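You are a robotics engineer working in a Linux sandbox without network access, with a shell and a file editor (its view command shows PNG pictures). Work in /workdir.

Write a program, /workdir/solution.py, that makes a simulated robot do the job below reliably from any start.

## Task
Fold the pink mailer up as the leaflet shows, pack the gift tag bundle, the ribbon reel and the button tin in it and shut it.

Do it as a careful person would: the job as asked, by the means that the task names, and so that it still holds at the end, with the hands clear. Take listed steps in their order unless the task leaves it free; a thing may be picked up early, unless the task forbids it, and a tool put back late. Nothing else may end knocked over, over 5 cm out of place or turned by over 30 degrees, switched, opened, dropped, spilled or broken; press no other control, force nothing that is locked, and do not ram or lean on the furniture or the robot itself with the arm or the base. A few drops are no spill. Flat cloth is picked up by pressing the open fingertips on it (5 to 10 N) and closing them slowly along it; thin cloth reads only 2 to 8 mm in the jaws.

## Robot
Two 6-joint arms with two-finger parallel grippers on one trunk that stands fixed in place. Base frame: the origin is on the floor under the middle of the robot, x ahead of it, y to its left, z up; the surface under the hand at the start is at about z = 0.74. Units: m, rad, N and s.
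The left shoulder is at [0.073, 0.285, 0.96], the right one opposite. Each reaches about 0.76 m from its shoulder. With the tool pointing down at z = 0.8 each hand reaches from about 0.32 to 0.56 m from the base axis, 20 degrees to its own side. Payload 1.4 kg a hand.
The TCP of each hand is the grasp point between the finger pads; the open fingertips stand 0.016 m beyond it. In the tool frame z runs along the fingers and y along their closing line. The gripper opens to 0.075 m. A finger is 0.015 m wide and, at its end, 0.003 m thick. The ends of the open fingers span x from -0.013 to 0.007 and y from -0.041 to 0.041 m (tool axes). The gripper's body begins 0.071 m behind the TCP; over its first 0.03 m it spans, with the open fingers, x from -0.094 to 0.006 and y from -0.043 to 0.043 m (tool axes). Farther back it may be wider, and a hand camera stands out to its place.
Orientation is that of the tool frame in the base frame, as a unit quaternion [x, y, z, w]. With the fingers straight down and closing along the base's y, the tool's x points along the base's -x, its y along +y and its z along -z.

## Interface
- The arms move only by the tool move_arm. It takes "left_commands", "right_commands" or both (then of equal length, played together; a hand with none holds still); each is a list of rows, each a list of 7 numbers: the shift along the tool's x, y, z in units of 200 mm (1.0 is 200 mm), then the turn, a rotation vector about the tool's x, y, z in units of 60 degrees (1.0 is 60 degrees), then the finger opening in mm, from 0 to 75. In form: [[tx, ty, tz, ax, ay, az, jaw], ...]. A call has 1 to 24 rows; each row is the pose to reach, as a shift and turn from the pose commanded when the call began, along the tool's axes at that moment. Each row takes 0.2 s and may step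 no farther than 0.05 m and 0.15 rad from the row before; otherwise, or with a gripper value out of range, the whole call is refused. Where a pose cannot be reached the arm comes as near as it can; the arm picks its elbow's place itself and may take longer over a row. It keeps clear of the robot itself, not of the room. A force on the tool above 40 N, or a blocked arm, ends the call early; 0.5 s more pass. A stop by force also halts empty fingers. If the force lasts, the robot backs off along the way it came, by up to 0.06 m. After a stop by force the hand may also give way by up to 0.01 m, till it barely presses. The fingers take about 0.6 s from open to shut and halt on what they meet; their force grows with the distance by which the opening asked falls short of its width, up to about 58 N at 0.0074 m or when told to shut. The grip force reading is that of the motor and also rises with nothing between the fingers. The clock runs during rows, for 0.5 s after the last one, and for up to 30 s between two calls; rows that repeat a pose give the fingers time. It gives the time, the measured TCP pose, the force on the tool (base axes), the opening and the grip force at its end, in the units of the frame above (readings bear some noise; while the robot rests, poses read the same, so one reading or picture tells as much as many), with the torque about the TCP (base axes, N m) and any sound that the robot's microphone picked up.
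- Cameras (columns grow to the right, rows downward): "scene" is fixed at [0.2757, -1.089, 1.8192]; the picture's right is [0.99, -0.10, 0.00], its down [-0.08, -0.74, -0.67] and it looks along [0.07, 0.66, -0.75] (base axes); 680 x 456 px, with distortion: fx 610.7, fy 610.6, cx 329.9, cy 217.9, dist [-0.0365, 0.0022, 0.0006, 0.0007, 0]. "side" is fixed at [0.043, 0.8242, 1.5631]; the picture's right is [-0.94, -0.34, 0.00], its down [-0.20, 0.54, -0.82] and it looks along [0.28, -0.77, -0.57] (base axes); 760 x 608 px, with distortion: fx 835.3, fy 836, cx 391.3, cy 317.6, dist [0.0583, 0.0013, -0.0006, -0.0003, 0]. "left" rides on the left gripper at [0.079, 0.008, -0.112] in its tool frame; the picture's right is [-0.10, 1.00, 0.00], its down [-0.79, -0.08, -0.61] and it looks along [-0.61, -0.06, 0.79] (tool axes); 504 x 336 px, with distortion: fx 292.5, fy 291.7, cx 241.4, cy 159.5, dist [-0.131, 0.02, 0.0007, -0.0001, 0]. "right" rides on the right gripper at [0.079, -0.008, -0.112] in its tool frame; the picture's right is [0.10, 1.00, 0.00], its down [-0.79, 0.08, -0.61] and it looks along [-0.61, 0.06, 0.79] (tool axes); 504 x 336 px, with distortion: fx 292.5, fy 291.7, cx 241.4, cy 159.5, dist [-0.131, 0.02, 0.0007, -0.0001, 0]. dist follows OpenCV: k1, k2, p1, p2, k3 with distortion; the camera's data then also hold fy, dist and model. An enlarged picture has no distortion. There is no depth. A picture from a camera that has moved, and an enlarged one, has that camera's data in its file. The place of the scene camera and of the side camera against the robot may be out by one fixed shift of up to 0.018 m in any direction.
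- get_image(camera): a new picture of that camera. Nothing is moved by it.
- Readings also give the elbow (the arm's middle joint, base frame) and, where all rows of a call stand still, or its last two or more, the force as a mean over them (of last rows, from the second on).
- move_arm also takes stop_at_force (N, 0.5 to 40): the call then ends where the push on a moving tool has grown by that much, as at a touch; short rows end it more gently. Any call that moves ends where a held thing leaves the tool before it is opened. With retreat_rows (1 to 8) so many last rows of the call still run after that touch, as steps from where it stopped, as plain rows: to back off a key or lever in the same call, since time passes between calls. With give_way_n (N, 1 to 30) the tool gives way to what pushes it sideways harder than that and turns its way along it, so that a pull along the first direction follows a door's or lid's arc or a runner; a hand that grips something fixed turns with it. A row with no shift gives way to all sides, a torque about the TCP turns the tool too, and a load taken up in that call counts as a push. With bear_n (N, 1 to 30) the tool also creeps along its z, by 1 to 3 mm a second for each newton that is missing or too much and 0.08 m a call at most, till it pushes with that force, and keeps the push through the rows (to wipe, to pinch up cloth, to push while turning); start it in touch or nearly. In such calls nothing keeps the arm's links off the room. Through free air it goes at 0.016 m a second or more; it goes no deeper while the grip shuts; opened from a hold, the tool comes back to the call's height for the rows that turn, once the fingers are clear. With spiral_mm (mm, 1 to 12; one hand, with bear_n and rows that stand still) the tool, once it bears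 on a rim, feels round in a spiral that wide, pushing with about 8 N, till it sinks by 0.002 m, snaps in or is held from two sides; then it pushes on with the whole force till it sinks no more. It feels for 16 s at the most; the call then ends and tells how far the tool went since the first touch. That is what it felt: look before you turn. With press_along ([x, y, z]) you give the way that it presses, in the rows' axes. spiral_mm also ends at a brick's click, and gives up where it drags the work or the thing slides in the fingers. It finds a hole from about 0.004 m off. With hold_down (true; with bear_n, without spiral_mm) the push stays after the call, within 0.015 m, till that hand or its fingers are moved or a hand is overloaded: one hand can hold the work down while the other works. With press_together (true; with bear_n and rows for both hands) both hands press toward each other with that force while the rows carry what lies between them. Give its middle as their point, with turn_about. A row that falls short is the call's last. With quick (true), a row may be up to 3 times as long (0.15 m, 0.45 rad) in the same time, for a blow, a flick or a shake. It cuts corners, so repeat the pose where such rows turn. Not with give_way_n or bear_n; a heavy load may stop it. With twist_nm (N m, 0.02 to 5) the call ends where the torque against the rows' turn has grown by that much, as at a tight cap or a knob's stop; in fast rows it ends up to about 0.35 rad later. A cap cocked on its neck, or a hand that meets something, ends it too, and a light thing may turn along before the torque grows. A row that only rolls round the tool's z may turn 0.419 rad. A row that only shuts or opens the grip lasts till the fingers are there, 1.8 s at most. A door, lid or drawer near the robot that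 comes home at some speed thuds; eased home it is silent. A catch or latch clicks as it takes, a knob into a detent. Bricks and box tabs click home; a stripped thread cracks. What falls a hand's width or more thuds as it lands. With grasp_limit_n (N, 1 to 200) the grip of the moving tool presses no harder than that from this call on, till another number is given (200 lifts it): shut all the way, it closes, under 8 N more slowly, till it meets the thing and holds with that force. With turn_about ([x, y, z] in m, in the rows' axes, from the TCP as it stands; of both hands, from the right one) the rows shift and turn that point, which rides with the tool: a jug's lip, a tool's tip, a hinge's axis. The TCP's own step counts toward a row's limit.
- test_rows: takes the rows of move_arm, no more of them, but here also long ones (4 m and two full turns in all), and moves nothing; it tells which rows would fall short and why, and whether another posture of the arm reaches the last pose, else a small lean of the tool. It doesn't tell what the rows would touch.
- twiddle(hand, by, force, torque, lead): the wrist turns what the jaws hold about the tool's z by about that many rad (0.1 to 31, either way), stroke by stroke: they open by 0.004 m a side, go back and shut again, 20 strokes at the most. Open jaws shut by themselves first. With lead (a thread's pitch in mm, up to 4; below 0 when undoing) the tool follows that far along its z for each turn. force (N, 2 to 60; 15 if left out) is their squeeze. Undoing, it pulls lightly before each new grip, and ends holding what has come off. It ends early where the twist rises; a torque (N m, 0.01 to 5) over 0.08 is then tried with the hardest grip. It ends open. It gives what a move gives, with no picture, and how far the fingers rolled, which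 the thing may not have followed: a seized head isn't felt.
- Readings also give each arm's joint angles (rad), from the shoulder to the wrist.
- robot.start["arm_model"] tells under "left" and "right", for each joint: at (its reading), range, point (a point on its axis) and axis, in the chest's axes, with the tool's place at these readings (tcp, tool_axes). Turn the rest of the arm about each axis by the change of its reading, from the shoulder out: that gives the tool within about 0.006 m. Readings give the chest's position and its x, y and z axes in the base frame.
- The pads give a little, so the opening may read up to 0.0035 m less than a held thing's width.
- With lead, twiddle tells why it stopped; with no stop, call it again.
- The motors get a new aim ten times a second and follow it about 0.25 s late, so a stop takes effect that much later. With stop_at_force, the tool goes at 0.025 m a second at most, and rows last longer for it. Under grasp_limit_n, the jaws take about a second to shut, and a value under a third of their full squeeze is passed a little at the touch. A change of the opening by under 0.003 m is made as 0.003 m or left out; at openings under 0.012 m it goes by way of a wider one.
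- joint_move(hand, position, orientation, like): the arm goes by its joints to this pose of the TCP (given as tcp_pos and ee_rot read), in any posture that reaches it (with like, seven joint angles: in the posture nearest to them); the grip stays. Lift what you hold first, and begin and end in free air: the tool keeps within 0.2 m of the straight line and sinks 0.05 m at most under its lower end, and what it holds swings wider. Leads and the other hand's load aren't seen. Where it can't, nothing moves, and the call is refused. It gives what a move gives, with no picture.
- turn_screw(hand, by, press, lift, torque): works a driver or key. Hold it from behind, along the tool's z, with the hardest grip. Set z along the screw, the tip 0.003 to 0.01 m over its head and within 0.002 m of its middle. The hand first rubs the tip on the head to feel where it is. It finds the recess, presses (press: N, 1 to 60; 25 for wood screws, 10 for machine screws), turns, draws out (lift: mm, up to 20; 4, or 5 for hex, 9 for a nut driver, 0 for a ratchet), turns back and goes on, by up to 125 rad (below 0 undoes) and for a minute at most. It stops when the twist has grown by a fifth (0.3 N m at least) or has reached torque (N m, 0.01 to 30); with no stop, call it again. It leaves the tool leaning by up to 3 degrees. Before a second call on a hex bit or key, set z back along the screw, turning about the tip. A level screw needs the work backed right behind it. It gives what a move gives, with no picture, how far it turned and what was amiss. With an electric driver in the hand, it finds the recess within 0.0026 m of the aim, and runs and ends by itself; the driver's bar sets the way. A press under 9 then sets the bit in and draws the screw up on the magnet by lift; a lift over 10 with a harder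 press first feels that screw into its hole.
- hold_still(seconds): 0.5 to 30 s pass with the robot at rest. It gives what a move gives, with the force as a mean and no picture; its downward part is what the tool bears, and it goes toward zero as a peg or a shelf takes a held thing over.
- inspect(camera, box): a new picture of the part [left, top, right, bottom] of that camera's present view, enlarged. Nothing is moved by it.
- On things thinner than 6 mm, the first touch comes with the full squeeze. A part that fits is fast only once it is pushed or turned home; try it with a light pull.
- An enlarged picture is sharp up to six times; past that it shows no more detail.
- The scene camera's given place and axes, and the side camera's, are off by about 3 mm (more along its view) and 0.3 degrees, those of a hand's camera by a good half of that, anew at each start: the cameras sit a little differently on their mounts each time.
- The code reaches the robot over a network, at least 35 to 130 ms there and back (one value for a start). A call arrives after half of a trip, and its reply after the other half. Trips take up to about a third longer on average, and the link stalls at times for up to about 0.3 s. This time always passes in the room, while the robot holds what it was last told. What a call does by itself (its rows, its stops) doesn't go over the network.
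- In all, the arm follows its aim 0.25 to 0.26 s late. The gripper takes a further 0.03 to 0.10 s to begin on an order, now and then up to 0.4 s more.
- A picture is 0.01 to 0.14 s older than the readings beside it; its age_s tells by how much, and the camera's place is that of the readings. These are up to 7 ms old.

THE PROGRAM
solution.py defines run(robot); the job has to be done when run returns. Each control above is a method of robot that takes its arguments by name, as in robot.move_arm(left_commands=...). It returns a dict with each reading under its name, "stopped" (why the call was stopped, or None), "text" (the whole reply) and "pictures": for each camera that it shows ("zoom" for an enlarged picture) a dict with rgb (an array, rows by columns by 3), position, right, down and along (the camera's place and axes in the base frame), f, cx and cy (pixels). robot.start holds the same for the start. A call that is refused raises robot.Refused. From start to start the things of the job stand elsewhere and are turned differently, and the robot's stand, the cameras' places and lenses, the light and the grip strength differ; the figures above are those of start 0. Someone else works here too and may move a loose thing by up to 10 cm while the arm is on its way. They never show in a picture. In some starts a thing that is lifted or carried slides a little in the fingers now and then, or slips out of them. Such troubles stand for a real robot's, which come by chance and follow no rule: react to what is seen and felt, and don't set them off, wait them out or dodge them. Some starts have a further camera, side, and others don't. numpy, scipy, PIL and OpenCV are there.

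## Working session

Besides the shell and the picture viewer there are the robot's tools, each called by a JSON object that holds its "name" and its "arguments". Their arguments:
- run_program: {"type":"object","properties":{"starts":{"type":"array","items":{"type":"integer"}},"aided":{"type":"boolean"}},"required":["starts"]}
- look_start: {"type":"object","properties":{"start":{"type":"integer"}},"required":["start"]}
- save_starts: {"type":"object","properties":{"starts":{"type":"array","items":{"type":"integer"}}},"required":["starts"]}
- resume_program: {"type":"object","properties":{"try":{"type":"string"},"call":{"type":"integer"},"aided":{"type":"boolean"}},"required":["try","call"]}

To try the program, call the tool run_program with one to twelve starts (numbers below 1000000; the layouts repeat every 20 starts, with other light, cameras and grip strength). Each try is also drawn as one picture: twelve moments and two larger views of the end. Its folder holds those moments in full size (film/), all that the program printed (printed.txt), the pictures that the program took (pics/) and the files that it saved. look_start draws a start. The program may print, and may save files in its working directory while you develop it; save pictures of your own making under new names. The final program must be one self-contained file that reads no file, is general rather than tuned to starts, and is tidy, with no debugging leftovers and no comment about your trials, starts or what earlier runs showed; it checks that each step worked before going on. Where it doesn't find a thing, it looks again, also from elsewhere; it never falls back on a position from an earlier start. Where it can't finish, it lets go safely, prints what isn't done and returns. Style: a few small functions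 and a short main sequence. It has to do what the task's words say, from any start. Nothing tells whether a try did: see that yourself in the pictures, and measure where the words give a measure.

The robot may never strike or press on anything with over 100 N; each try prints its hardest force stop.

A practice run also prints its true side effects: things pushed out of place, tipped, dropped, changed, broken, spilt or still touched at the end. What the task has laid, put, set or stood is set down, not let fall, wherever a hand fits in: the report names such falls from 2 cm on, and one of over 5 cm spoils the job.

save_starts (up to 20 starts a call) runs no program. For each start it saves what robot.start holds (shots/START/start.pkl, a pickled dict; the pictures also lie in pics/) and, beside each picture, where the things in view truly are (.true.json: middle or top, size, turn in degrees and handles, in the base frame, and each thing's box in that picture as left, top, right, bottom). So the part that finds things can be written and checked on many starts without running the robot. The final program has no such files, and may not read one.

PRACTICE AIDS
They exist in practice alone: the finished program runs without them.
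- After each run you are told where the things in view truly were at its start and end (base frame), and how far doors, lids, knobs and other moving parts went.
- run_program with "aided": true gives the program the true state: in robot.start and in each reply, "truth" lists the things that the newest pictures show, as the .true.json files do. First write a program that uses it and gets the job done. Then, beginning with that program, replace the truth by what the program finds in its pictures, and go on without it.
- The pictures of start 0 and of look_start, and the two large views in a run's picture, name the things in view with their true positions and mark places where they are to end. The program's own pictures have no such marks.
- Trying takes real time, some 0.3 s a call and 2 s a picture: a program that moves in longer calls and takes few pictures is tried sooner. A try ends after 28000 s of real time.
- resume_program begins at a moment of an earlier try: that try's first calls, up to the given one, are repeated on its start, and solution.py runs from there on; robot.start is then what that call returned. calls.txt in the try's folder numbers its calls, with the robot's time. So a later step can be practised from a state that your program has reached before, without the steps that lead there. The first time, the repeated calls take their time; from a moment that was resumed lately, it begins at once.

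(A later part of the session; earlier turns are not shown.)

```bash
cd /workdir; cat dev/vis.py dev/items.py dev/cal.py
```

```text
TABLE = 0.74
HIDDEN = -0.125


def within(outline, p):
    """Which of the points p lie inside a polygon."""
    a = np.array(outline) / 1000
    b = np.roll(a, -1, 0)
    y = p[:, 1:2]
    x = a[:, 0] + (y - a[:, 1]) * (b[:, 0] - a[:, 0]) / (b[:, 1] - a[:, 1] + 1e-12)
    return (((a[:, 1] > y) != (b[:, 1] > y)) & (p[:, :1] < x)).sum(1) % 2 == 1


def rim(outline, step=0.004):
    """Points along a polygon and their outward normals."""
    corners = np.array(outline) / 1000
    P, N = [], []
    for a, b in zip(corners, np.roll(corners, -1, 0)):
        n = int(np.linalg.norm(b - a) / step)
        P += [a + (b - a) * (i + 0.5) / n for i in range(n)]
        N += [unit([(b - a)[1], (a - b)[0]])] * n if n else []
    P, N = np.array(P), np.array(N)
    N[within(outline, P + 1e-4 * N)] *= -1
    return np.c_[P, 0 * P[:, 0]], np.c_[N, 0 * N[:, 0]]


def make_rims():
    """Per panel: rim points, their normals, and which of them lie on a crease."""
    rims = {}
    for name, panel in PANELS.items():
        P, N = rim(panel[3])
        crease = np.any([within(other[3], P + 0.0005 * N) for other in PANELS.values()], 0)
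        rims[name] = P, N, crease
    return rims


RIMS = make_rims()


def hangs_on(name, hinge):
    return name is not None and (name == hinge or hangs_on(PANELS[name][0], hinge))


def first_hit(eye, P, F):
    """How far along the rays from eye to P (1 at P) the nearest panel lies."""
    best = np.full(len(P), np.inf)
    for name, T in F.items():
        e, p = app(inv(T), eye), app(inv(T), P)
        t = (e[2] - CARD / 2) / (e[2] - p[:, 2] + 1e-12)
        hit = (t > 0) & within(PANELS[name][3], e + t[:, None] * (p - e))
        best[hit] = np.minimum(best[hit], t[hit])
    return best


def edges_seen(eye, B, angles):
    """The card's edges that show from eye: panel, place, normal, and whether more card lies behind them."""
    F = {name: B @ T for name, T in frames(angles).items()}
    parts = []
    for name, T in F.items():
        P, N, crease = RIMS[name]
        e = app(inv(T), eye)
        P = P + Z * CARD * (e[2] > 0)
        square = np.abs(e[2] - P[:, 2]) > 0.12 * np.linalg.norm(e - P, axis=1)
        parts.append((np.full(len(P), name, object), app(T, P), N @ T[:3, :3].T, np.cross(Z, N) @ T[:3, :3].T, crease, square))
    names, P, N, along, crease, square = (np.concatenate(x) for x in zip(*parts))
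    far = np.linalg.norm(P - eye, axis=1)
    across = np.cross(along, P - eye)
    shown = (first_hit(eye, P - 0.002 * N, F) - 1) * far > -0.004
    N = across * (np.sign((across * N).sum(1)) / np.linalg.norm(across, axis=1))[:, None]
    beyond = first_hit(eye, P + 0.004 * N, F)
    backed = np.isfinite(beyond)
    keep = square & shown & ~(backed & (crease | ((beyond - 1) * far < 0.008)))
    return names[keep], P[keep], N[keep], backed[keep]


def redness(rgb):
    f = cv2.GaussianBlur(rgb.astype(np.float32), (0, 0), 0.7)
    return f[..., 0] - f[..., 1]


def pink(rgb):
    """Where a picture shows the mailer's colour."""
    r, g, b = np.moveaxis(cv2.GaussianBlur(rgb.astype(np.float32), (0, 0), 1.0), -1, 0)
    return (r - g > 0.12 * r + 4) & (r - g < 0.5 * r) & (b - g > -0.3 * (r - g)) & (b < r)


def carried(cam, T):
    """The camera after the rigid motion T."""
    return {**cam, 'position': app(T, cam['position']), **{k: T[:3, :3] @ cam[k] for k in ('right', 'down', 'along')}}


def ahead(cam, P):
    V = P - cam['position']
    return V @ cam['along'] > 0.6 * np.linalg.norm(V, axis=-1)


def sample(image, u):
    u = u.astype(np.float32)
    return cv2.remap(image, u[..., 0], u[..., 1], cv2.INTER_LINEAR, borderValue=np.nan)


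def match_edges(cam, B, angles, reach):
    """Looks across each expected edge for the real one. Per edge point: its panel, its place,
    the direction across it, the shift found (m), whether one was found, and the size of a pixel there."""
    names, P, N, backed = edges_seen(cam['position'], B, angles)
    H, W = cam['red'].shape
    keep = ahead(cam, P) & (np.abs(project(cam, P) - [W / 2, H / 2]) < [W / 2 - 3, H / 2 - 3]).all(1)
    keep &= sample(cam['hint'], project(cam, P - 0.003 * N)[None])[0] != HIDDEN
    if keep.sum() < 5:
        return None
    names, P, N, backed = names[keep], P[keep], N[keep], backed[keep]
    pixel = np.maximum((P - cam['position']) @ cam['along'] / cam['f'], 0.0004)
    s = np.arange(-reach - 0.004, reach + 0.004, 0.0003)
    profile = sample(cam['red'], project(cam, P[:, None] + N[:, None] * s[:, None]))
    k = int(np.clip(np.median(pixel) * 1.5 / 0.0003, 2, 8))
    inner, outer, s = profile[:, :-2 * k], profile[:, 2 * k:], s[k:-k]
    step = np.nan_to_num(np.where(backed[:, None], np.abs(inner - outer), inner - outer) / (np.maximum(inner, outer).clip(0) + 12))
    best = np.argmax(step * (1 - 0.5 * (s / (reach + 0.001)) ** 2).clip(0) * (np.nan_to_num(inner) > 0.3 * cam['level']), 1)
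    near = (np.abs(np.arange(len(s)) - best[:, None]) <= k) * np.nan_to_num(np.abs(inner - outer)) ** 3
    found = step[np.arange(len(P)), best] > np.where(backed, 0.12, 0.25)
    return names, P, N, near @ s / (near.sum(1) + 1e-9), found, pixel


def fit_mailer(cams, B, angles, loose, slack=(0.01, 0.1), reaches=(0.012, 0.008, 0.005, 0.003, 0.002)):
    """Fits the mailer's place and its loose hinges {name: doubt in degrees} to the pictures. Each camera may be off by
    its 'doubt'. Gives the place, the angles, the cameras' corrections and information, and the share of each panel's edge found."""
    hinges = list(loose)
    m = 3 + len(hinges)
    sigma = np.r_[slack[0], slack[0], slack[1], np.radians([loose[h] for h in hinges]),
                  np.concatenate([np.repeat(c['doubt'], 3) for c in cams])]
    x = np.zeros(len(sigma))

    def state():
        return (nudge(np.r_[x[:2], 0, 0, 0, x[2]], B[:3, 3]) @ B,
                {**angles, **{h: angles.get(h, 0) + np.degrees(d) for h, d in zip(hinges, x[3:])}},
                [nudge(x[m + 6 * i:m + 6 * i + 6], c['position']) for i, c in enumerate(cams)])
    for reach in reaches:
        place, now, shifts = state()
        F, rows = frames(now), []
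        for i, (cam, shift) in enumerate(zip(cams, shifts)):
            seen = match_edges(carried(cam, shift), place, now, reach)
            if seen is None:
                continue
            names, P, N, d, found, pixel = seen
            J = np.zeros((len(P), len(x)))
            J[:, :2], J[:, 2] = N[:, :2], np.cross(P - place[:3, 3], N)[:, 2]
            for j, h in enumerate(hinges):
                T, (_, at, out, _) = place @ F[h], PANELS[h]
                moved = np.isin(names, [n for n in PANELS if hangs_on(n, h)])
                J[:, 3 + j] = moved * (np.cross(P - app(T, np.r_[at, 1.5] / 1000), N) @ T[:3, :3] @ np.cross([*out, 0], Z))
            J[:, m + 6 * i:m + 6 * i + 6] = -np.c_[N, np.cross(P - app(shift, cam['position']), N)]
            rows.append((names, J, d + J @ x, found, pixel))
        if not rows:
            return B, angles, shifts, np.diag(sigma ** -2), {}
        names, J, d, found, pixel = (np.concatenate(r) for r in zip(*rows))
        scale = np.maximum(reach / 4, 0.0003 + 0.5 * pixel)
        for _ in range(6):
            w = found / (1 + ((d - J @ x) / scale) ** 2) ** 2 / (2 * scale) ** 2
            info = J.T @ (J * w[:, None]) + np.diag(sigma ** -2)
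            x = np.linalg.solve(info, J.T @ (w * d))
    good = found & (np.abs(d - J @ x) < 2 * scale)
    return (*state(), info, {n: (good[names == n].sum(), (names == n).sum()) for n in set(names)})


def table_map(cam, image, xs, ys, z):
    """The picture laid out on a level plane: rows run along x, columns along y; NaN where it isn't seen."""
    P = np.stack([*np.meshgrid(xs, ys, indexing='ij'), np.full((len(xs), len(ys)), z)], -1)
    return sample(image.astype(np.float32), np.where(ahead(cam, P)[..., None], project(cam, P), -9))


def find_mailer(cams, angles, near=None):
    """The mailer's rough place, by its colour and outline."""
    cell, n = 0.004, 80
    centre, span, turns = ((0.42, 0, TABLE), (0.3, 0.4), np.arange(-180, 180, 4)) if near is None else (
        near[:3, 3], (0.13, 0.13), heading(near) + np.arange(-40, 41, 2))
    xs, ys = (c + np.arange(-s - n * cell, s + n * cell, cell) for c, s in zip(centre, span))
    maps = [np.nan_to_num(table_map(cam, cam['hint'], xs, ys, TABLE)) for cam in cams]
    corners = [app(T, np.c_[PANELS[name][3], [1.5] * len(PANELS[name][3])] / 1000) for name, T in frames(angles).items()]
    best = (-np.inf,)
    for turn in turns:
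        score = 0
        for cam, hints in zip(cams, maps):
            eye, shape = cam['position'] - centre, np.zeros((2 * n + 1, 2 * n + 1), np.float32)
            for P in corners:
                P = P @ rot(Z, turn).T
                shadow = eye + (P - eye) * eye[2] / (eye[2] - P[:, 2:]).clip(0.02)
                cv2.fillPoly(shape, [np.int32((shadow[:, 1::-1] / cell + n) * 16)], 1, shift=4)
            score = score + cv2.matchTemplate(hints, 1.6 * shape - 0.6 * cv2.dilate(shape, np.ones((9, 9))), cv2.TM_CCORR)
        _, value, _, (j, i) = cv2.minMaxLoc(score)
        best = max(best, (value, xs[i + n], ys[j + n], turn))
    return pose([best[1], best[2], TABLE], rot(Z, best[3]))


def prepared(cam, shift, doubt):
    """A picture with its camera at its corrected place, and what the searches need of it."""
    cam = carried({**cam, **{k: np.array(cam[k], float) for k in ('position', 'right', 'down', 'along')}}, shift)
    red, mask = redness(cam['rgb']), pink(cam['rgb'])
    hint = np.where(mask, 1, np.where(cv2.blur(cam['rgb'], (3, 3)).max(2) < 55, HIDDEN, -0.6)).astype(np.float32)
    return {**cam, 'red': red, 'hint': hint, 'level': np.median(red[mask]) if mask.any() else 40, 'doubt': doubt}


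def tally(share, hinge='base'):
    """How many edge points were found on the panels that hang on a hinge, and how many were looked for."""
    return np.sum([(0, 1)] + [counts for name, counts in share.items() if hangs_on(name, hinge)], 0)


def disc(r):
    return [r * np.array([np.cos(a), np.sin(a)]) for a in np.arange(32) * np.pi / 16]


# Per thing: its width in the jaws, the colour of its sides, and the shapes (mm) and colours on its top.
TALL = 0.016
GREY, PINK = (140, 142, 145), (200, 140, 152)
TAGS = 'gift tag bundle'
THINGS = {
    TAGS: (37, (60, 75, 55), [(mirrored([(-33, 11), (-24, 18.5), (33, 18.5)]), (135, 172, 135)),
                                           (mirrored([(-8, 18.5), (21, 18.5)]), (205, 168, 115))]),
    'ribbon reel': (50, (85, 45, 50), [(disc(25), (228, 222, 210)), (disc(21), (228, 207, 207))]),
    'button tin': (48, (40, 70, 110), [(disc(24), (75, 118, 175)), (disc(17), (205, 200, 185))])}


def contrasts(rgb):
    r, g, b = np.moveaxis(np.log(rgb.astype(np.float32) + 25), -1, 0)
    return np.dstack([(r + g + b) / 3, 2 * (r - g), r + g - 2 * b])


def likeness(name, turn, slant, cell, ground):
    """How a thing looks, laid out on the plane of its top, from a camera that sees its foot shifted by slant; and where to compare."""
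    _, side, shapes = THINGS[name]
    n = int(0.045 / cell)
    image, mask = np.full((6 * n + 3, 6 * n + 3, 3), ground, np.uint8), np.zeros((6 * n + 3, 6 * n + 3), np.float32)
    for outline, colour, shift in [(shapes[0][0], side, s * slant) for s in np.linspace(0, 1, 6)] + [(*s, 0) for s in shapes]:
        p = np.int32(((np.array(outline) / 1000 @ rot(Z, turn)[:2, :2].T + shift) * 3 / cell + 3 * n + 1)[:, ::-1] * 16)
        cv2.fillPoly(image, [p], colour, shift=4)
        cv2.fillPoly(mask, [p], 1, shift=4)
        cv2.polylines(mask, [p], True, 1, int(0.05 / cell), shift=4)
    image, mask = (cv2.resize(i, None, fx=1 / 3, fy=1 / 3, interpolation=cv2.INTER_AREA) for i in (image, mask))
    return contrasts(cv2.GaussianBlur(image, (0, 0), 0.6)), mask / mask.sum()


def agreement(view, look, weight):
    """The weighted correlation of a look with each part of a view."""
    def sums(image, kernel):
        return cv2.matchTemplate(np.ascontiguousarray(image), kernel, cv2.TM_CCORR)
    look = look - np.tensordot(weight, look, 2)
    spread = sums((view ** 2).sum(2), weight) - sum(sums(view[..., k], weight) ** 2 for k in range(3))
    return sums(view, look * weight[..., None]) / np.sqrt((spread + 0.002) * ((look ** 2).sum(2) * weight).sum())


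def match_thing(cam, name, centre, span, cell, turns, ground):
    xs, ys = (c + np.arange(-s - 0.045, s + 0.045, cell) for c, s in zip(centre, span))
    view = table_map(cam, cam['rgb'], xs, ys, centre[2] + TALL)
    view = np.where(np.isnan(view[..., :1]), np.array(ground) * 0.7, view)
    view = contrasts(cv2.morphologyEx(view, cv2.MORPH_CLOSE, np.ones((3, 3))) if cell < 0.002 else view)
    ray = centre - cam['position']
    best = (-1,)
    for turn in turns if name == TAGS else [0]:
        look, weight = likeness(name, turn, TALL * ray[:2] / ray[2], cell, ground)
        _, value, _, (j, i) = cv2.minMaxLoc(agreement(view, look, weight))
        best = max(best, (value, xs[i + len(look) // 2], ys[j + len(look) // 2], turn))
    return best


def find_thing(cams, name, centre, span, least=0.56, ground=GREY):
    """A thing's place as the best of the pictures shows it, or None."""
    found = []
    for cam in cams:
        _, x, y, turn = match_thing(cam, name, np.array(centre), span, 0.003, range(0, 360, 15), ground)
        found.append(match_thing(cam, name, np.array([x, y, centre[2]]), (0.008, 0.008), 0.001, range(turn - 12, turn + 13, 3), ground))
    value, x, y, turn = max(found)
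    return pose([x, y, centre[2]], rot(Z, turn)) if value > least else None


def find_leaflet(cams):
    """The x of the leaflet's foot: the nearest long, straight rise from the table's grey to white."""
    xs, ys = np.arange(0.45, 0.95, 0.002), np.arange(-0.45, 0.35, 0.005)
    found = []
    for cam in cams:
        white = table_map(cam, cam['rgb'].min(2), xs, ys, TABLE)
        rise = white[8:] / (white[:-8] + 1)
        long = np.flatnonzero(((rise > 1.15) & (white[:-8] > 70)).mean(1) > 0.25)
        found += [xs[long[0] + 7]] if len(long) else []
    if not found:
        raise Failed('the leaflet is not in sight')
    return min(found)


def easy(arm, p, yaw=0, lean=0):
    """The fingertip at p, leaning away from the shoulder by lean degrees, or more where the reach asks for it."""
    out = np.r_[(p - arm.points[0])[:2], 0]
    lean = np.clip((np.linalg.norm(out) + 0.5 * (p[2] - TABLE) - 0.44) / 0.0042, lean, 55)
    return pose(p, rot(np.cross(out, Z), lean) @ rot(Z, yaw) @ DOWN)


class Eyes:
    """The cameras, and what their pictures of the flat blank tell about the arms' true joint angles."""

    FAR = (0.025, 0.016, 0.01, 0.006, 0.004, 0.002, 0.002)

    def __init__(self, rig):
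        self.rig = rig
        self.fixed = {k: prepared(c, np.eye(4), None) for k, c in rig.robot.start['pictures'].items() if k not in SIDES}
        self.shift = {k: np.eye(4) for k in self.fixed}
        self.doubt = (0.012, 0.006)
        self.views, self.places = [], []

    def hand(self, arm, doubt=(0.002, 0.008)):
        cam = self.rig.robot.get_image(camera=arm.side)['pictures'][arm.side]
        return prepared(cam, arm.true(arm.q) @ arm.mount @ inv(arm.read), doubt)

    def zooms(self, B, angles):
        """Enlarged pictures of the mailer from the fixed cameras."""
        P = np.concatenate([app(B @ T, RIMS[name][0]) for name, T in frames(angles).items()])
        cams = {}
        for name, cam in self.fixed.items():
            u = project(carried(cam, self.shift[name]), P)
            box = np.array([u.min(0) - 20, u.max(0) + 20]).clip(0, cam['red'].shape[::-1])
            if np.ptp(box, axis=0).min() > 50:
                cam = self.rig.robot.inspect(camera=name, box=[int(x) for x in box.ravel()])['pictures']['zoom']
                cams[name] = prepared(cam, self.shift[name], self.doubt)
        return cams

    def around(self):
        whole = [prepared(self.rig.robot.get_image(camera=k)['pictures'][k], T, self.doubt) for k, T in self.shift.items()]
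        return whole + [self.hand(a) for a in self.rig.arms]

    def close(self, B, angles):
        return [*self.zooms(B, angles).values()] + [self.hand(a) for a in self.rig.arms]

    def measure(self, B, angles, before, loose):
        """The mailer's place and folds. The search starts from what is expected, then from folds partway
        back to those before, then from wherever the mailer has got to."""
        def attempt(B, s):
            guess = {h: a + s * (before[h] - a) * (loose.get(h, 0) > 5) for h, a in angles.items()}
            if all(gap(B, P)[0] > 0.003 or max(abs(guess[h] - g[h]) for h in g) > 5 for P, g in tried):
                tried.append((B, guess))
                place, now, _, _, share = fit_mailer(cams, B, guess, loose, reaches=self.FAR[1:])
                counts = np.array([tally(share, h) for h in ('base', *loose) if loose.get(h, 9) > 5])
                fits.append((np.dot(counts[0], [1.4, -0.4]), min((counts[:, 0] + 5) / (counts[:, 1] + 5)), place, now))
        cams, tried, fits = self.close(B, angles), [], []
        for moved in (False, True):
            for s in (0, 0.25, 0.5, 0.75, 1, -0.25):
                attempt(B, s)
                _, share, place, now = max(fits, key=lambda f: f[0])
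                if share > 0.7:
                    break
            if share > 0.45 or moved:
                return place, now
            B = find_mailer(self.around(), now, B)
            cams, tried, fits = self.close(B, now), [], []
            attempt(place, 0)

    def against_blank(self, cam, B, keep_turn=False):
        """The correction of a camera that makes its picture show the flat blank at B, and how sure it is; or None."""
        found = find_mailer([cam], {}, B)
        for guess in (B, pose(found[:3, 3], B[:3, :3]) if keep_turn else found):
            _, _, (shift,), info, share = fit_mailer([cam], guess, {}, {}, (1e-6, 1e-6), self.FAR)
            good, every = tally(share)
            if good > 50 and good > 0.55 * every:
                turn = np.kron(np.eye(2), guess[:3, :3])
                return B @ inv(guess) @ shift, turn.T @ np.linalg.inv(info)[3:, 3:] @ turn
        return None

    def sight(self, arm):
        """Notes where the hand's camera truly is against the flat blank."""
        cam, B = self.hand(arm, (0.015, 0.06)), self.places[-1]
        seen = self.against_blank(cam, B)
        if seen:
            shift, doubt = inv(B) @ seen[0], seen[1] + np.diag(np.repeat([0.0007, 0.003], 3) ** 2)
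            self.views.append((arm, arm.q, len(self.places) - 1, shift @ arm.true(arm.q) @ arm.mount,
                               app(shift, cam['position']), np.linalg.inv(np.linalg.cholesky(doubt))))

    def calibrate(self):
        """Finds the joints' offsets, the cameras' seats and the blank's places that best explain all sights; gives each sight's misfit."""
        arms, start = self.rig.arms, list(self.places)
        sigma = np.r_[np.tile(np.r_[0.01, 0.012, 0.012, 0.05, 0.04, 0.03, 0.012, 0.012, 0.008, [0.0016] * 3, [0.003] * 3], 2),
                      np.tile([0.03, 0.03, 0.1], len(start))]

        def misfit(x):
            x = x * sigma
            for arm, part in zip(arms, x[:30].reshape(2, 15)):
                arm.offset, arm.seat, arm.mount = part[:6], part[6:9], nudge(part[9:], np.array([0.079, 0, -0.112]))
            self.places = [nudge(np.r_[d[:2], 0, 0, 0, d[2]], B[:3, 3]) @ B for d, B in zip(x[30:].reshape(-1, 3), start)]
            out = [x / sigma]
            for arm, q, k, T, pivot, weight in self.views:
                D = inv(self.places[k]) @ arm.true(q) @ arm.mount @ inv(T)
                out.append(weight @ np.r_[app(D, pivot) - pivot, logm(D)])
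            return np.concatenate(out)
        rest = misfit(least_squares(misfit, np.zeros(len(sigma)), loss='soft_l1', f_scale=2).x)
        for arm in arms:
            arm.goal = arm.tip()
        return np.sqrt((rest[len(sigma):].reshape(-1, 6) ** 2).mean(1))

    def survey(self, B, views):
        """Looks at the flat blank from several sides with both hands, sets all cameras right by it and gives its place."""
        self.places.append(B)
        for p, yaw, lean, inward in views:
            centre = np.r_[max(B[0, 3], 0.36), B[1:3, 3]]
            poses = {a: easy(a, centre + np.multiply(p, [1, a.sign, 1]) / 1000, yaw * a.sign, lean) for a in self.rig.arms}
            self.rig.move({a: about(T[:3, 3], rot(X, -inward * a.sign)) @ T for a, T in poses.items()}, free=True)
            old = len(self.views)
            for a in self.rig.arms:
                self.sight(a)
            if self.calibrate()[old:].max(initial=0) > 5:
                self.places.append(self.places[-1])
                self.views[old:] = [(*v[:2], len(self.places) - 1, *v[3:]) for v in self.views[old:]]
                if self.calibrate()[old:].max() > 5:
                    del self.views[old:], self.places[-1]
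                    self.calibrate()
            B = self.places[-1]
        return B

    def align(self, B):
        """Sets the fixed cameras right by the flat blank at B."""
        self.doubt = (0.012, 0.006)
        for name, cam in self.zooms(B, {}).items():
            seen = self.against_blank(cam, B, keep_turn=True)
            if seen:
                self.shift[name] = seen[0] @ self.shift[name]
        self.doubt = (0.001, 0.001)
```

```bash
cd /workdir; sed -n 1,300p dev/job.py
```

```text
def turned(arm, yaw=0, ahead=0, inward=0):
    """Fingers down, the wide side turned by yaw from ahead to the other arm, then pointing ahead and to the other arm."""
    return rot(-Y, ahead) @ rot(X, -arm.sign * inward) @ rot(Z, -arm.sign * yaw) @ DOWN


def polar(r, deg):
    return r * np.array([np.cos(np.radians(deg)), np.sin(np.radians(deg))])


def lifted(T, z):
    return pose(z * Z) @ T


class Bench:
    """The mailer's place and folds, and the basic moves on it. Places are in mm in the mailer's frame, v toward the arm's own side."""

    def __init__(self, robot):
        self.rig = Rig(robot)
        self.eyes = Eyes(self.rig)
        self.left, self.right = self.rig.arms
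        self.angles, self.seen = dict.fromkeys(PANELS, 0.0), dict.fromkeys(PANELS, 0.0)
        self.free = [name for name in PANELS if not name.startswith(('base', 'top'))]
        self.holder = None

    def at(self, arm, p, yaw=0, ahead=0, inward=0, finger=0):
        """The tool pose that has the fingertips' middle, or a point so many mm along the jaws from it, at p."""
        mirror = np.array([1, arm.sign, 1]) / 1000
        return self.B @ pose(mirror * p, turned(arm, yaw, ahead, inward)) @ pose(-mirror * Y * finger)

    def spot(self, arm, panel, p, **angles):
        """Where a place on the flat blank comes to lie, and the way its panel faces."""
        mirror = np.array([1, arm.sign, 1]) / 1000
        T = frames({**self.angles, **angles})[panel]
        return app(T, mirror * p) / mirror, self.B[:3, :3] @ T[:3, 2]

    def grip(self, arm, panel, p, way, face, **angles):
        """The tool pose with the fingers along a panel's two faces, their tips at its flat place p and pointing this way."""
        z = np.r_[polar(1, way) * [1, arm.sign], 0]
        y = -face * arm.sign * Z
        return self.B @ frames({**self.angles, **angles})[panel] @ pose(np.array([p[0], p[1] * arm.sign, 1.5]) / 1000, np.c_[np.cross(y, z), y, z])

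    def on_front(self, arm, **angles):
        return self.grip(arm, 'front', (-76, 42), -38, -1, **angles)

    def wrench(self, T, force, p):
        """The load at the fingertips of the pose T when the tool pushes with force (mailer's axes) through the point p."""
        F = self.B[:3, :3] @ force
        return np.r_[F, np.cross(app(self.B, np.divide(p, 1000)) - T[:3, 3], F)]

    def other(self, arm):
        return self.left if arm is self.right else self.right

    def stand_by(self, *arms, off=205):
        """Takes free hands beside the mailer, where their cameras see it."""
        poses = {a: self.at(a, (-20, off, 125), 65, 5, 28) for a in arms}
        self.rig.move({a: pose(X * (np.clip(T[0, 3], 0.3, 0.47) - T[0, 3])) @ T for a, T in poses.items()}, jaw={a: 60 for a in arms}, free=True)

    def look(self, **loose):
        """Measures the mailer's place and folds; loose tells by how many degrees a hinge may have moved."""
        if self.holder:
            self.follow()
        self.B, self.angles = self.eyes.measure(self.B, self.angles, self.seen, {**dict.fromkeys(self.free, 2), **loose})
        self.seen = dict(self.angles)
        if self.holder:
            self.held = inv(self.B) @ self.holder.tip()

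    def back_off(self, arm):
        """Takes all load off a hand, opens it a little and lifts it."""
        self.rig.move({arm: arm.tip()})
        self.rig.move({arm: arm.goal}, jaw={arm: max(arm.width + 8, 20)}, wait=2, grasp_limit_n=200)
        self.rig.move({arm: [lifted(arm.goal, z) for z in (0.02, 0.08) if arm.goal[2, 3] + z < 0.97] or arm.goal}, step=0.02)

    def until(self, done, act, trouble, aim={}, tries=3):
        """Acts until the result is there. After a move that was cut short, the hands back off and it looks how far the folds got toward their aim."""
        for _ in range(tries):
            if done():
                return
            try:
                act()
            except Halted:
                self.holder = None
                for arm in self.rig.arms:
                    self.back_off(arm)
                self.stand_by(*self.rig.arms)
                self.angles.update(aim)
                self.look(**dict.fromkeys(aim, 20))
        if not done():
            raise Failed(trouble)

    def follow(self):
        """Notes how the mailer has moved with the hand that holds it."""
        T = self.holder.tip()
        R = rot(Z, heading(T @ inv(self.held)))
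        self.B = pose(np.r_[(T[:3, 3] - R @ self.held[:3, 3])[:2], TABLE], R)

    def pinch(self, arm, grip, hinges):
        """Takes a panel by its faces. grip gives the pose that holds it, the pose to shut from, the way out and the opening."""
        for _ in range(3):
            T, around, out, width = grip()
            self.rig.move({arm: [pose(out * d) @ around for d in (0.085, 0.045)]}, jaw={arm: width}, free=True)
            self.rig.move({arm: around}, step=0.012)
            self.rig.move({arm: T}, jaw={arm: 0}, step=0.003, wait=3, grasp_limit_n=200)
            if 1 < arm.width < 5:
                return
            self.release(arm, out)
            self.stand_by(arm)
            self.look(**hinges)
        raise Failed('the fingers do not get hold of the card')

    def release(self, arm, out):
        self.rig.move({arm: arm.goal}, jaw={arm: 22}, wait=1)
        self.rig.move({arm: [pose(out * d) @ arm.goal for d in (0.04, 0.08)]}, step=0.02)

    def slide(self, arm, B):
        """Slides the mailer over the table by a pinched wall."""
        self.rig.move({arm: [T @ inv(self.B) @ arm.goal for T in divide(self.B, [B], 0.02, 0.1)]})
        self.B = B

    def hold(self, arm, forward=0, turn=0):
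        """Has this hand hold the mailer by its front wall, turned so before the robot, and the other stand by."""
        if self.holder is not arm:
            if heading(self.B) * arm.sign < -25:
                self.hold(self.other(arm))
            self.let_go()
            self.look(front=8, back=8)
            self.pinch(arm, lambda: (self.on_front(arm), self.on_front(arm), Z, 26), {'front': 15})
            self.angles['front'] = 90
            self.rig.move({arm: self.on_front(arm)})
        elif abs(heading(self.B) - turn) < 8:
            return
        self.slide(arm, pose([self.station + forward, 0, TABLE], rot(Z, turn)))
        self.rig.move({arm: arm.goal}, push={arm: -3 * Z})
        self.holder, self.held = arm, inv(self.B) @ arm.goal
        self.stand_by(self.other(arm))
        self.look(back=8)

    def let_go(self):
        if self.holder:
            self.follow()
            arm, self.holder = self.holder, None
            self.release(arm, unit(Z - arm.goal[:3, 2]))
            self.stand_by(arm)

    def stroke(self, arm, path, forces=None, **options):
        """Pushes along a path with these forces while the other hand bears the opposite load."""
        forces = [np.zeros(3)] * len(path) if forces is None else list(forces)
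        T = self.holder.goal
        back = [np.r_[-F - 3 * Z, -np.cross(P[:3, 3] - T[:3, 3], F) * Z] for P, F in zip(path, forces)]
        self.rig.move({arm: list(path), self.holder: [T] * len(path)}, push={arm: forces, self.holder: back}, **options)


class Walls(Bench):
    """From the flat blank to upright front and back walls."""

    def drag(self, target):
        """Slides the flat blank over the table under two fingertips."""
        def spots(T, z):
            return {a: easy(a, app(T, [0.02, 0.105 * a.sign, z]), -65 * a.sign, 20) for a in rig.arms}
        rig = self.rig
        press = {a: -4 * Z for a in rig.arms}
        rig.move(spots(self.B, 0.05), jaw={a: 0 for a in rig.arms}, free=True)
        self.look()
        rig.move(spots(self.B, 0.03))
        rig.move(spots(self.B, 0.003), step=0.01)
        rig.move(spots(self.B, 0.003), push=press)
        steps = [spots(T, 0.003) for T in divide(self.B, [target], 0.015, 0.1)]
        way = {a: unit((steps[-1][a] - a.goal)[:3, 3] + 1e-6) for a in rig.arms}
        rig.move({a: [s[a] for s in steps] for a in rig.arms}, push={a: press[a] + 1.5 * way[a] for a in rig.arms})
        p = [a.tip()[:3, 3] for a in rig.arms]
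        rig.move({a: [lifted(a.tip(), z) for z in (0.005, 0.07)] for a in rig.arms}, jaw={a: 40 for a in rig.arms})
        v = unit((p[0] - p[1]) * [1, 1, 0])
        self.B = pose(np.r_[(p[0] + p[1])[:2] / 2, TABLE], np.c_[np.cross(v, Z), v, Z]) @ pose([-0.02, 0, 0])
        self.stand_by(*rig.arms)
        self.look()

    def lay(self, turn):
        """Has the flat blank lie before the robot, turned so, and short of the leaflet."""
        def placed():
            off = (self.B - target)[:2, 3]
            return abs(off[1]) < 0.025 and -slack < off[0] < 0.01 and abs(heading(self.B) - turn) < 7
        reach = max((np.array(panel[3]) @ rot(Z, turn)[0, :2]).max() for panel in PANELS.values()) / 1000
        target = pose([min(self.foot - reach - 0.016, self.station + 0.005), 0, TABLE], rot(Z, turn))
        slack = np.interp(self.foot, (0.6, 0.66), (0.008, 0.02))
        for _ in range(3):
            if not placed():
                self.drag(target)
        if gap(self.B, target)[0] > 0.04:
            raise Failed('the blank does not slide into place')

    def flip_front(self):
        """Starts the first fold: one fingertip presses on the base, the other takes the front wall's edge and swings it up."""
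        def place(z, tilt, width=72):
            return self.at(arm, (-39, v, z), 90, -tilt, 0, width / 2)

        def press(T):
            return self.wrench(T, -17 * Z, (-39, -v, 0))
        rig, arm, v = self.rig, self.right, -55 if self.foot < 0.63 else 45
        self.lay(np.interp(self.foot, (0.56, 0.6), (-28, -4)))
        self.stand_by(self.left, off=330 if v < 0 else 205)
        rig.move({arm: [place(80, -4), place(30, -4)]}, jaw={arm: 72}, free=True)
        self.look()
        rig.move({arm: [place(30, -4), place(16, -4)]})
        rig.settle([arm])
        rig.move({arm: place(2, -4)}, step=0.006)
        rig.move({arm: arm.goal}, push={arm: press(arm.goal)})
        rig.jaws(arm, 0, grasp_limit_n=9)
        path = [place(2, tilt, 62) for tilt in (-2, *range(0, 31, 3))]
        rig.move({arm: path}, push={arm: [press(T) for T in path]}, wait=2, grasp_limit_n=13)
        rig.jaws(arm, arm.width + 8, 1)
        rig.move({arm: [arm.goal, arm.goal @ pose([0, 0, -0.03]), place(80, 15, 66)]}, step=0.02, grasp_limit_n=200)
        self.stand_by(arm)
        self.angles['front'] = max(self.angles['front'], 10)
        self.look(front=10)

    def raise_base(self, top=75):
        """Starts the back crease: with the back wall pinned, the base is swung up by the front wall's raised edge."""
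        def place(u, z):
            return self.at(arm, (u, 25, z), 90, np.interp(self.B[0, 3] + u / 1000, (0.165, 0.21, 0.27), (-17, -8, 10)), 30)

        def pin(z):
            return self.at(other, (90, 40, z), 90, np.interp(self.B[0, 3] + z / 2000, (0.42, 0.52), (0, 20)), 30)

        def behind(back, front=27):
            edge = np.array([51.3, 1.5]) + polar(102.6, 180 - back) + polar(53.4, 180 - back - front) + polar(4.5, 270 - back - front)
            return place(*(edge - polar(12, 180 - max(back + front, 73))))
        rig, (other, arm) = self.rig, self.rig.arms
        self.lay(np.interp(self.foot, (0.56, 0.6), (15, -2)))
        rig.move({other: [pin(100), pin(35)]}, jaw={other: 0}, free=True)
        rig.move({other: pin(5)}, step=0.006)
        rig.move({other: pin(5)}, push={other: -15 * Z})
        rig.move({arm: [place(-120, 80), place(-116, 25)]}, jaw={arm: 0}, free=True)
        rig.move({arm: place(-113, 5)}, step=0.008)
        angles = np.linspace(0, top, 11)
        arc = [behind(a) for a in angles]
        rig.move({arm: arc}, push={arm: [self.B[:3, 0] * f for f in np.interp(angles, (0, 15, 75), (1, 2, 3))]}, step=0.01, wait=8)
        rig.move({arm: [pose(self.B[:3, 0] * -0.012) @ T for T in arc[:3:-1]] + [self.at(arm, (-75, 70, 150), 90, 5, 35)]}, step=0.02)
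        rig.move({other: [pin(z) for z in (5, 20, 120)]}, step=0.02)
        self.angles.update(back=38, base=38)
        self.stand_by(other, arm)
        self.look(base=20, back=20, front=8)

    def bend(self, arm, pose_at, start, top, brace):
        """Turns a pinched wall from start to top and back to its new rest; the base bears on the table at brace."""
        def load(a, rest):
            moment = 0.0075 * max(0, min(a - rest, 0.32 * a + 10))
            return self.wrench(pose_at(a), -moment / 0.103 * Z, brace) + self.wrench(pose_at(a), -1.5 * Z, np.multiply(brace, [-1, 1, 1]))
        up, down = np.linspace(start, top, 12)[1:], np.linspace(top, 90, 6)[1:]
        loads = [load(a, 20) for a in up]
        self.rig.move({arm: [pose_at(a) for a in up]}, push={arm: loads}, wait=10)
        with suppress(Halted):
            self.rig.move({arm: arm.goal}, push={arm: loads[-1] - np.r_[3 * Z, 0, 0, 0]})
        self.rig.robot.hold_still(seconds=15)
        self.rig.move({arm: [pose_at(a) for a in down]}, push={arm: [load(a, 90) for a in down]})

    def fold_front(self):
        """Takes the front wall while the base stands up, lays the base down and folds the wall well past upright."""
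        def grip():
            rest = self.angles['front']
            front = max(rest, 78 - self.angles['base'])
            T, mid = self.on_front(arm, front=front), self.on_front(arm, front=(front + 3 * rest) / 4)
            return T, pose(mid[:3, 3], T[:3, :3]), unit(Z - 0.45 * self.B[:3, 0]), 26 + (front - rest) / 2
        arm = self.right
        self.pinch(arm, grip, {'base': 15, 'back': 15, 'front': 15})
        base, start = self.angles['base'], self.B
        front, path = max(self.angles['front'], 78 - base), []
        for s in np.linspace(0, 1, 8)[1:]:
            self.B = blend(start, pose([min(self.station - 0.03, self.foot - 0.195), 0.01, TABLE], rot(Z, -22)), s ** 2)
            path.append(self.on_front(arm, front=front + s * (90 - front), base=(1 - s) * base))
        self.rig.move({arm: path}, step=0.02)
        self.angles.update({'base': 0, 'front': 90, 'back': 32, 'front earL': -26, 'front earR': -26})
        self.bend(arm, lambda a: self.on_front(arm, front=a), 90, 156, (51, -40, 0))
        self.slide(arm, pose([min(self.station - 0.015, self.foot - 0.18), -0.02, TABLE], rot(Z, 17)))
        self.holder, self.held = arm, inv(self.B) @ arm.goal
        self.stand_by(self.left)
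        self.look(back=10, front=4, **{'front earL': 5, 'front earR': 5})

    def fold_back(self):
        """Folds the back wall well past upright by its left ear."""
        def pose_at(back, ear=None):
            ear = np.interp(back, (35, 90, 130, 158), (22, 3, -12, -36)) if ear is None else ear
            return self.grip(arm, 'back earL', (80, 112), -126, 1, **{'back': back, 'back earL': ear})

        def grip():
            T, mid = pose_at(self.angles['back']), pose_at(self.angles['back'], 5)
            return T, pose(mid[:3, 3], T[:3, :3]), unit(-mid[:3, 2] + 0.15 * Z), 28
        arm = self.left
        self.pinch(arm, grip, {'back': 15, 'back earL': 15})
        self.let_go()
        self.bend(arm, pose_at, self.angles['back'], 158, (-51, 90, 0))
        self.release(arm, -arm.goal[:3, 2])
        self.angles.update({'front': 90, 'back': 87, 'back earL': -10, 'back earR': -20})
        self.stand_by(arm)
        self.look(back=10, front=8, **{'back earL': 10, 'back earR': 10})

    def fold_walls(self):
        def past(hinge, angle):
            return lambda: self.angles[hinge] > angle
        self.until(past('front', 9), self.flip_front, 'the front wall does not come off the table', {'front': 20}, 6)
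```

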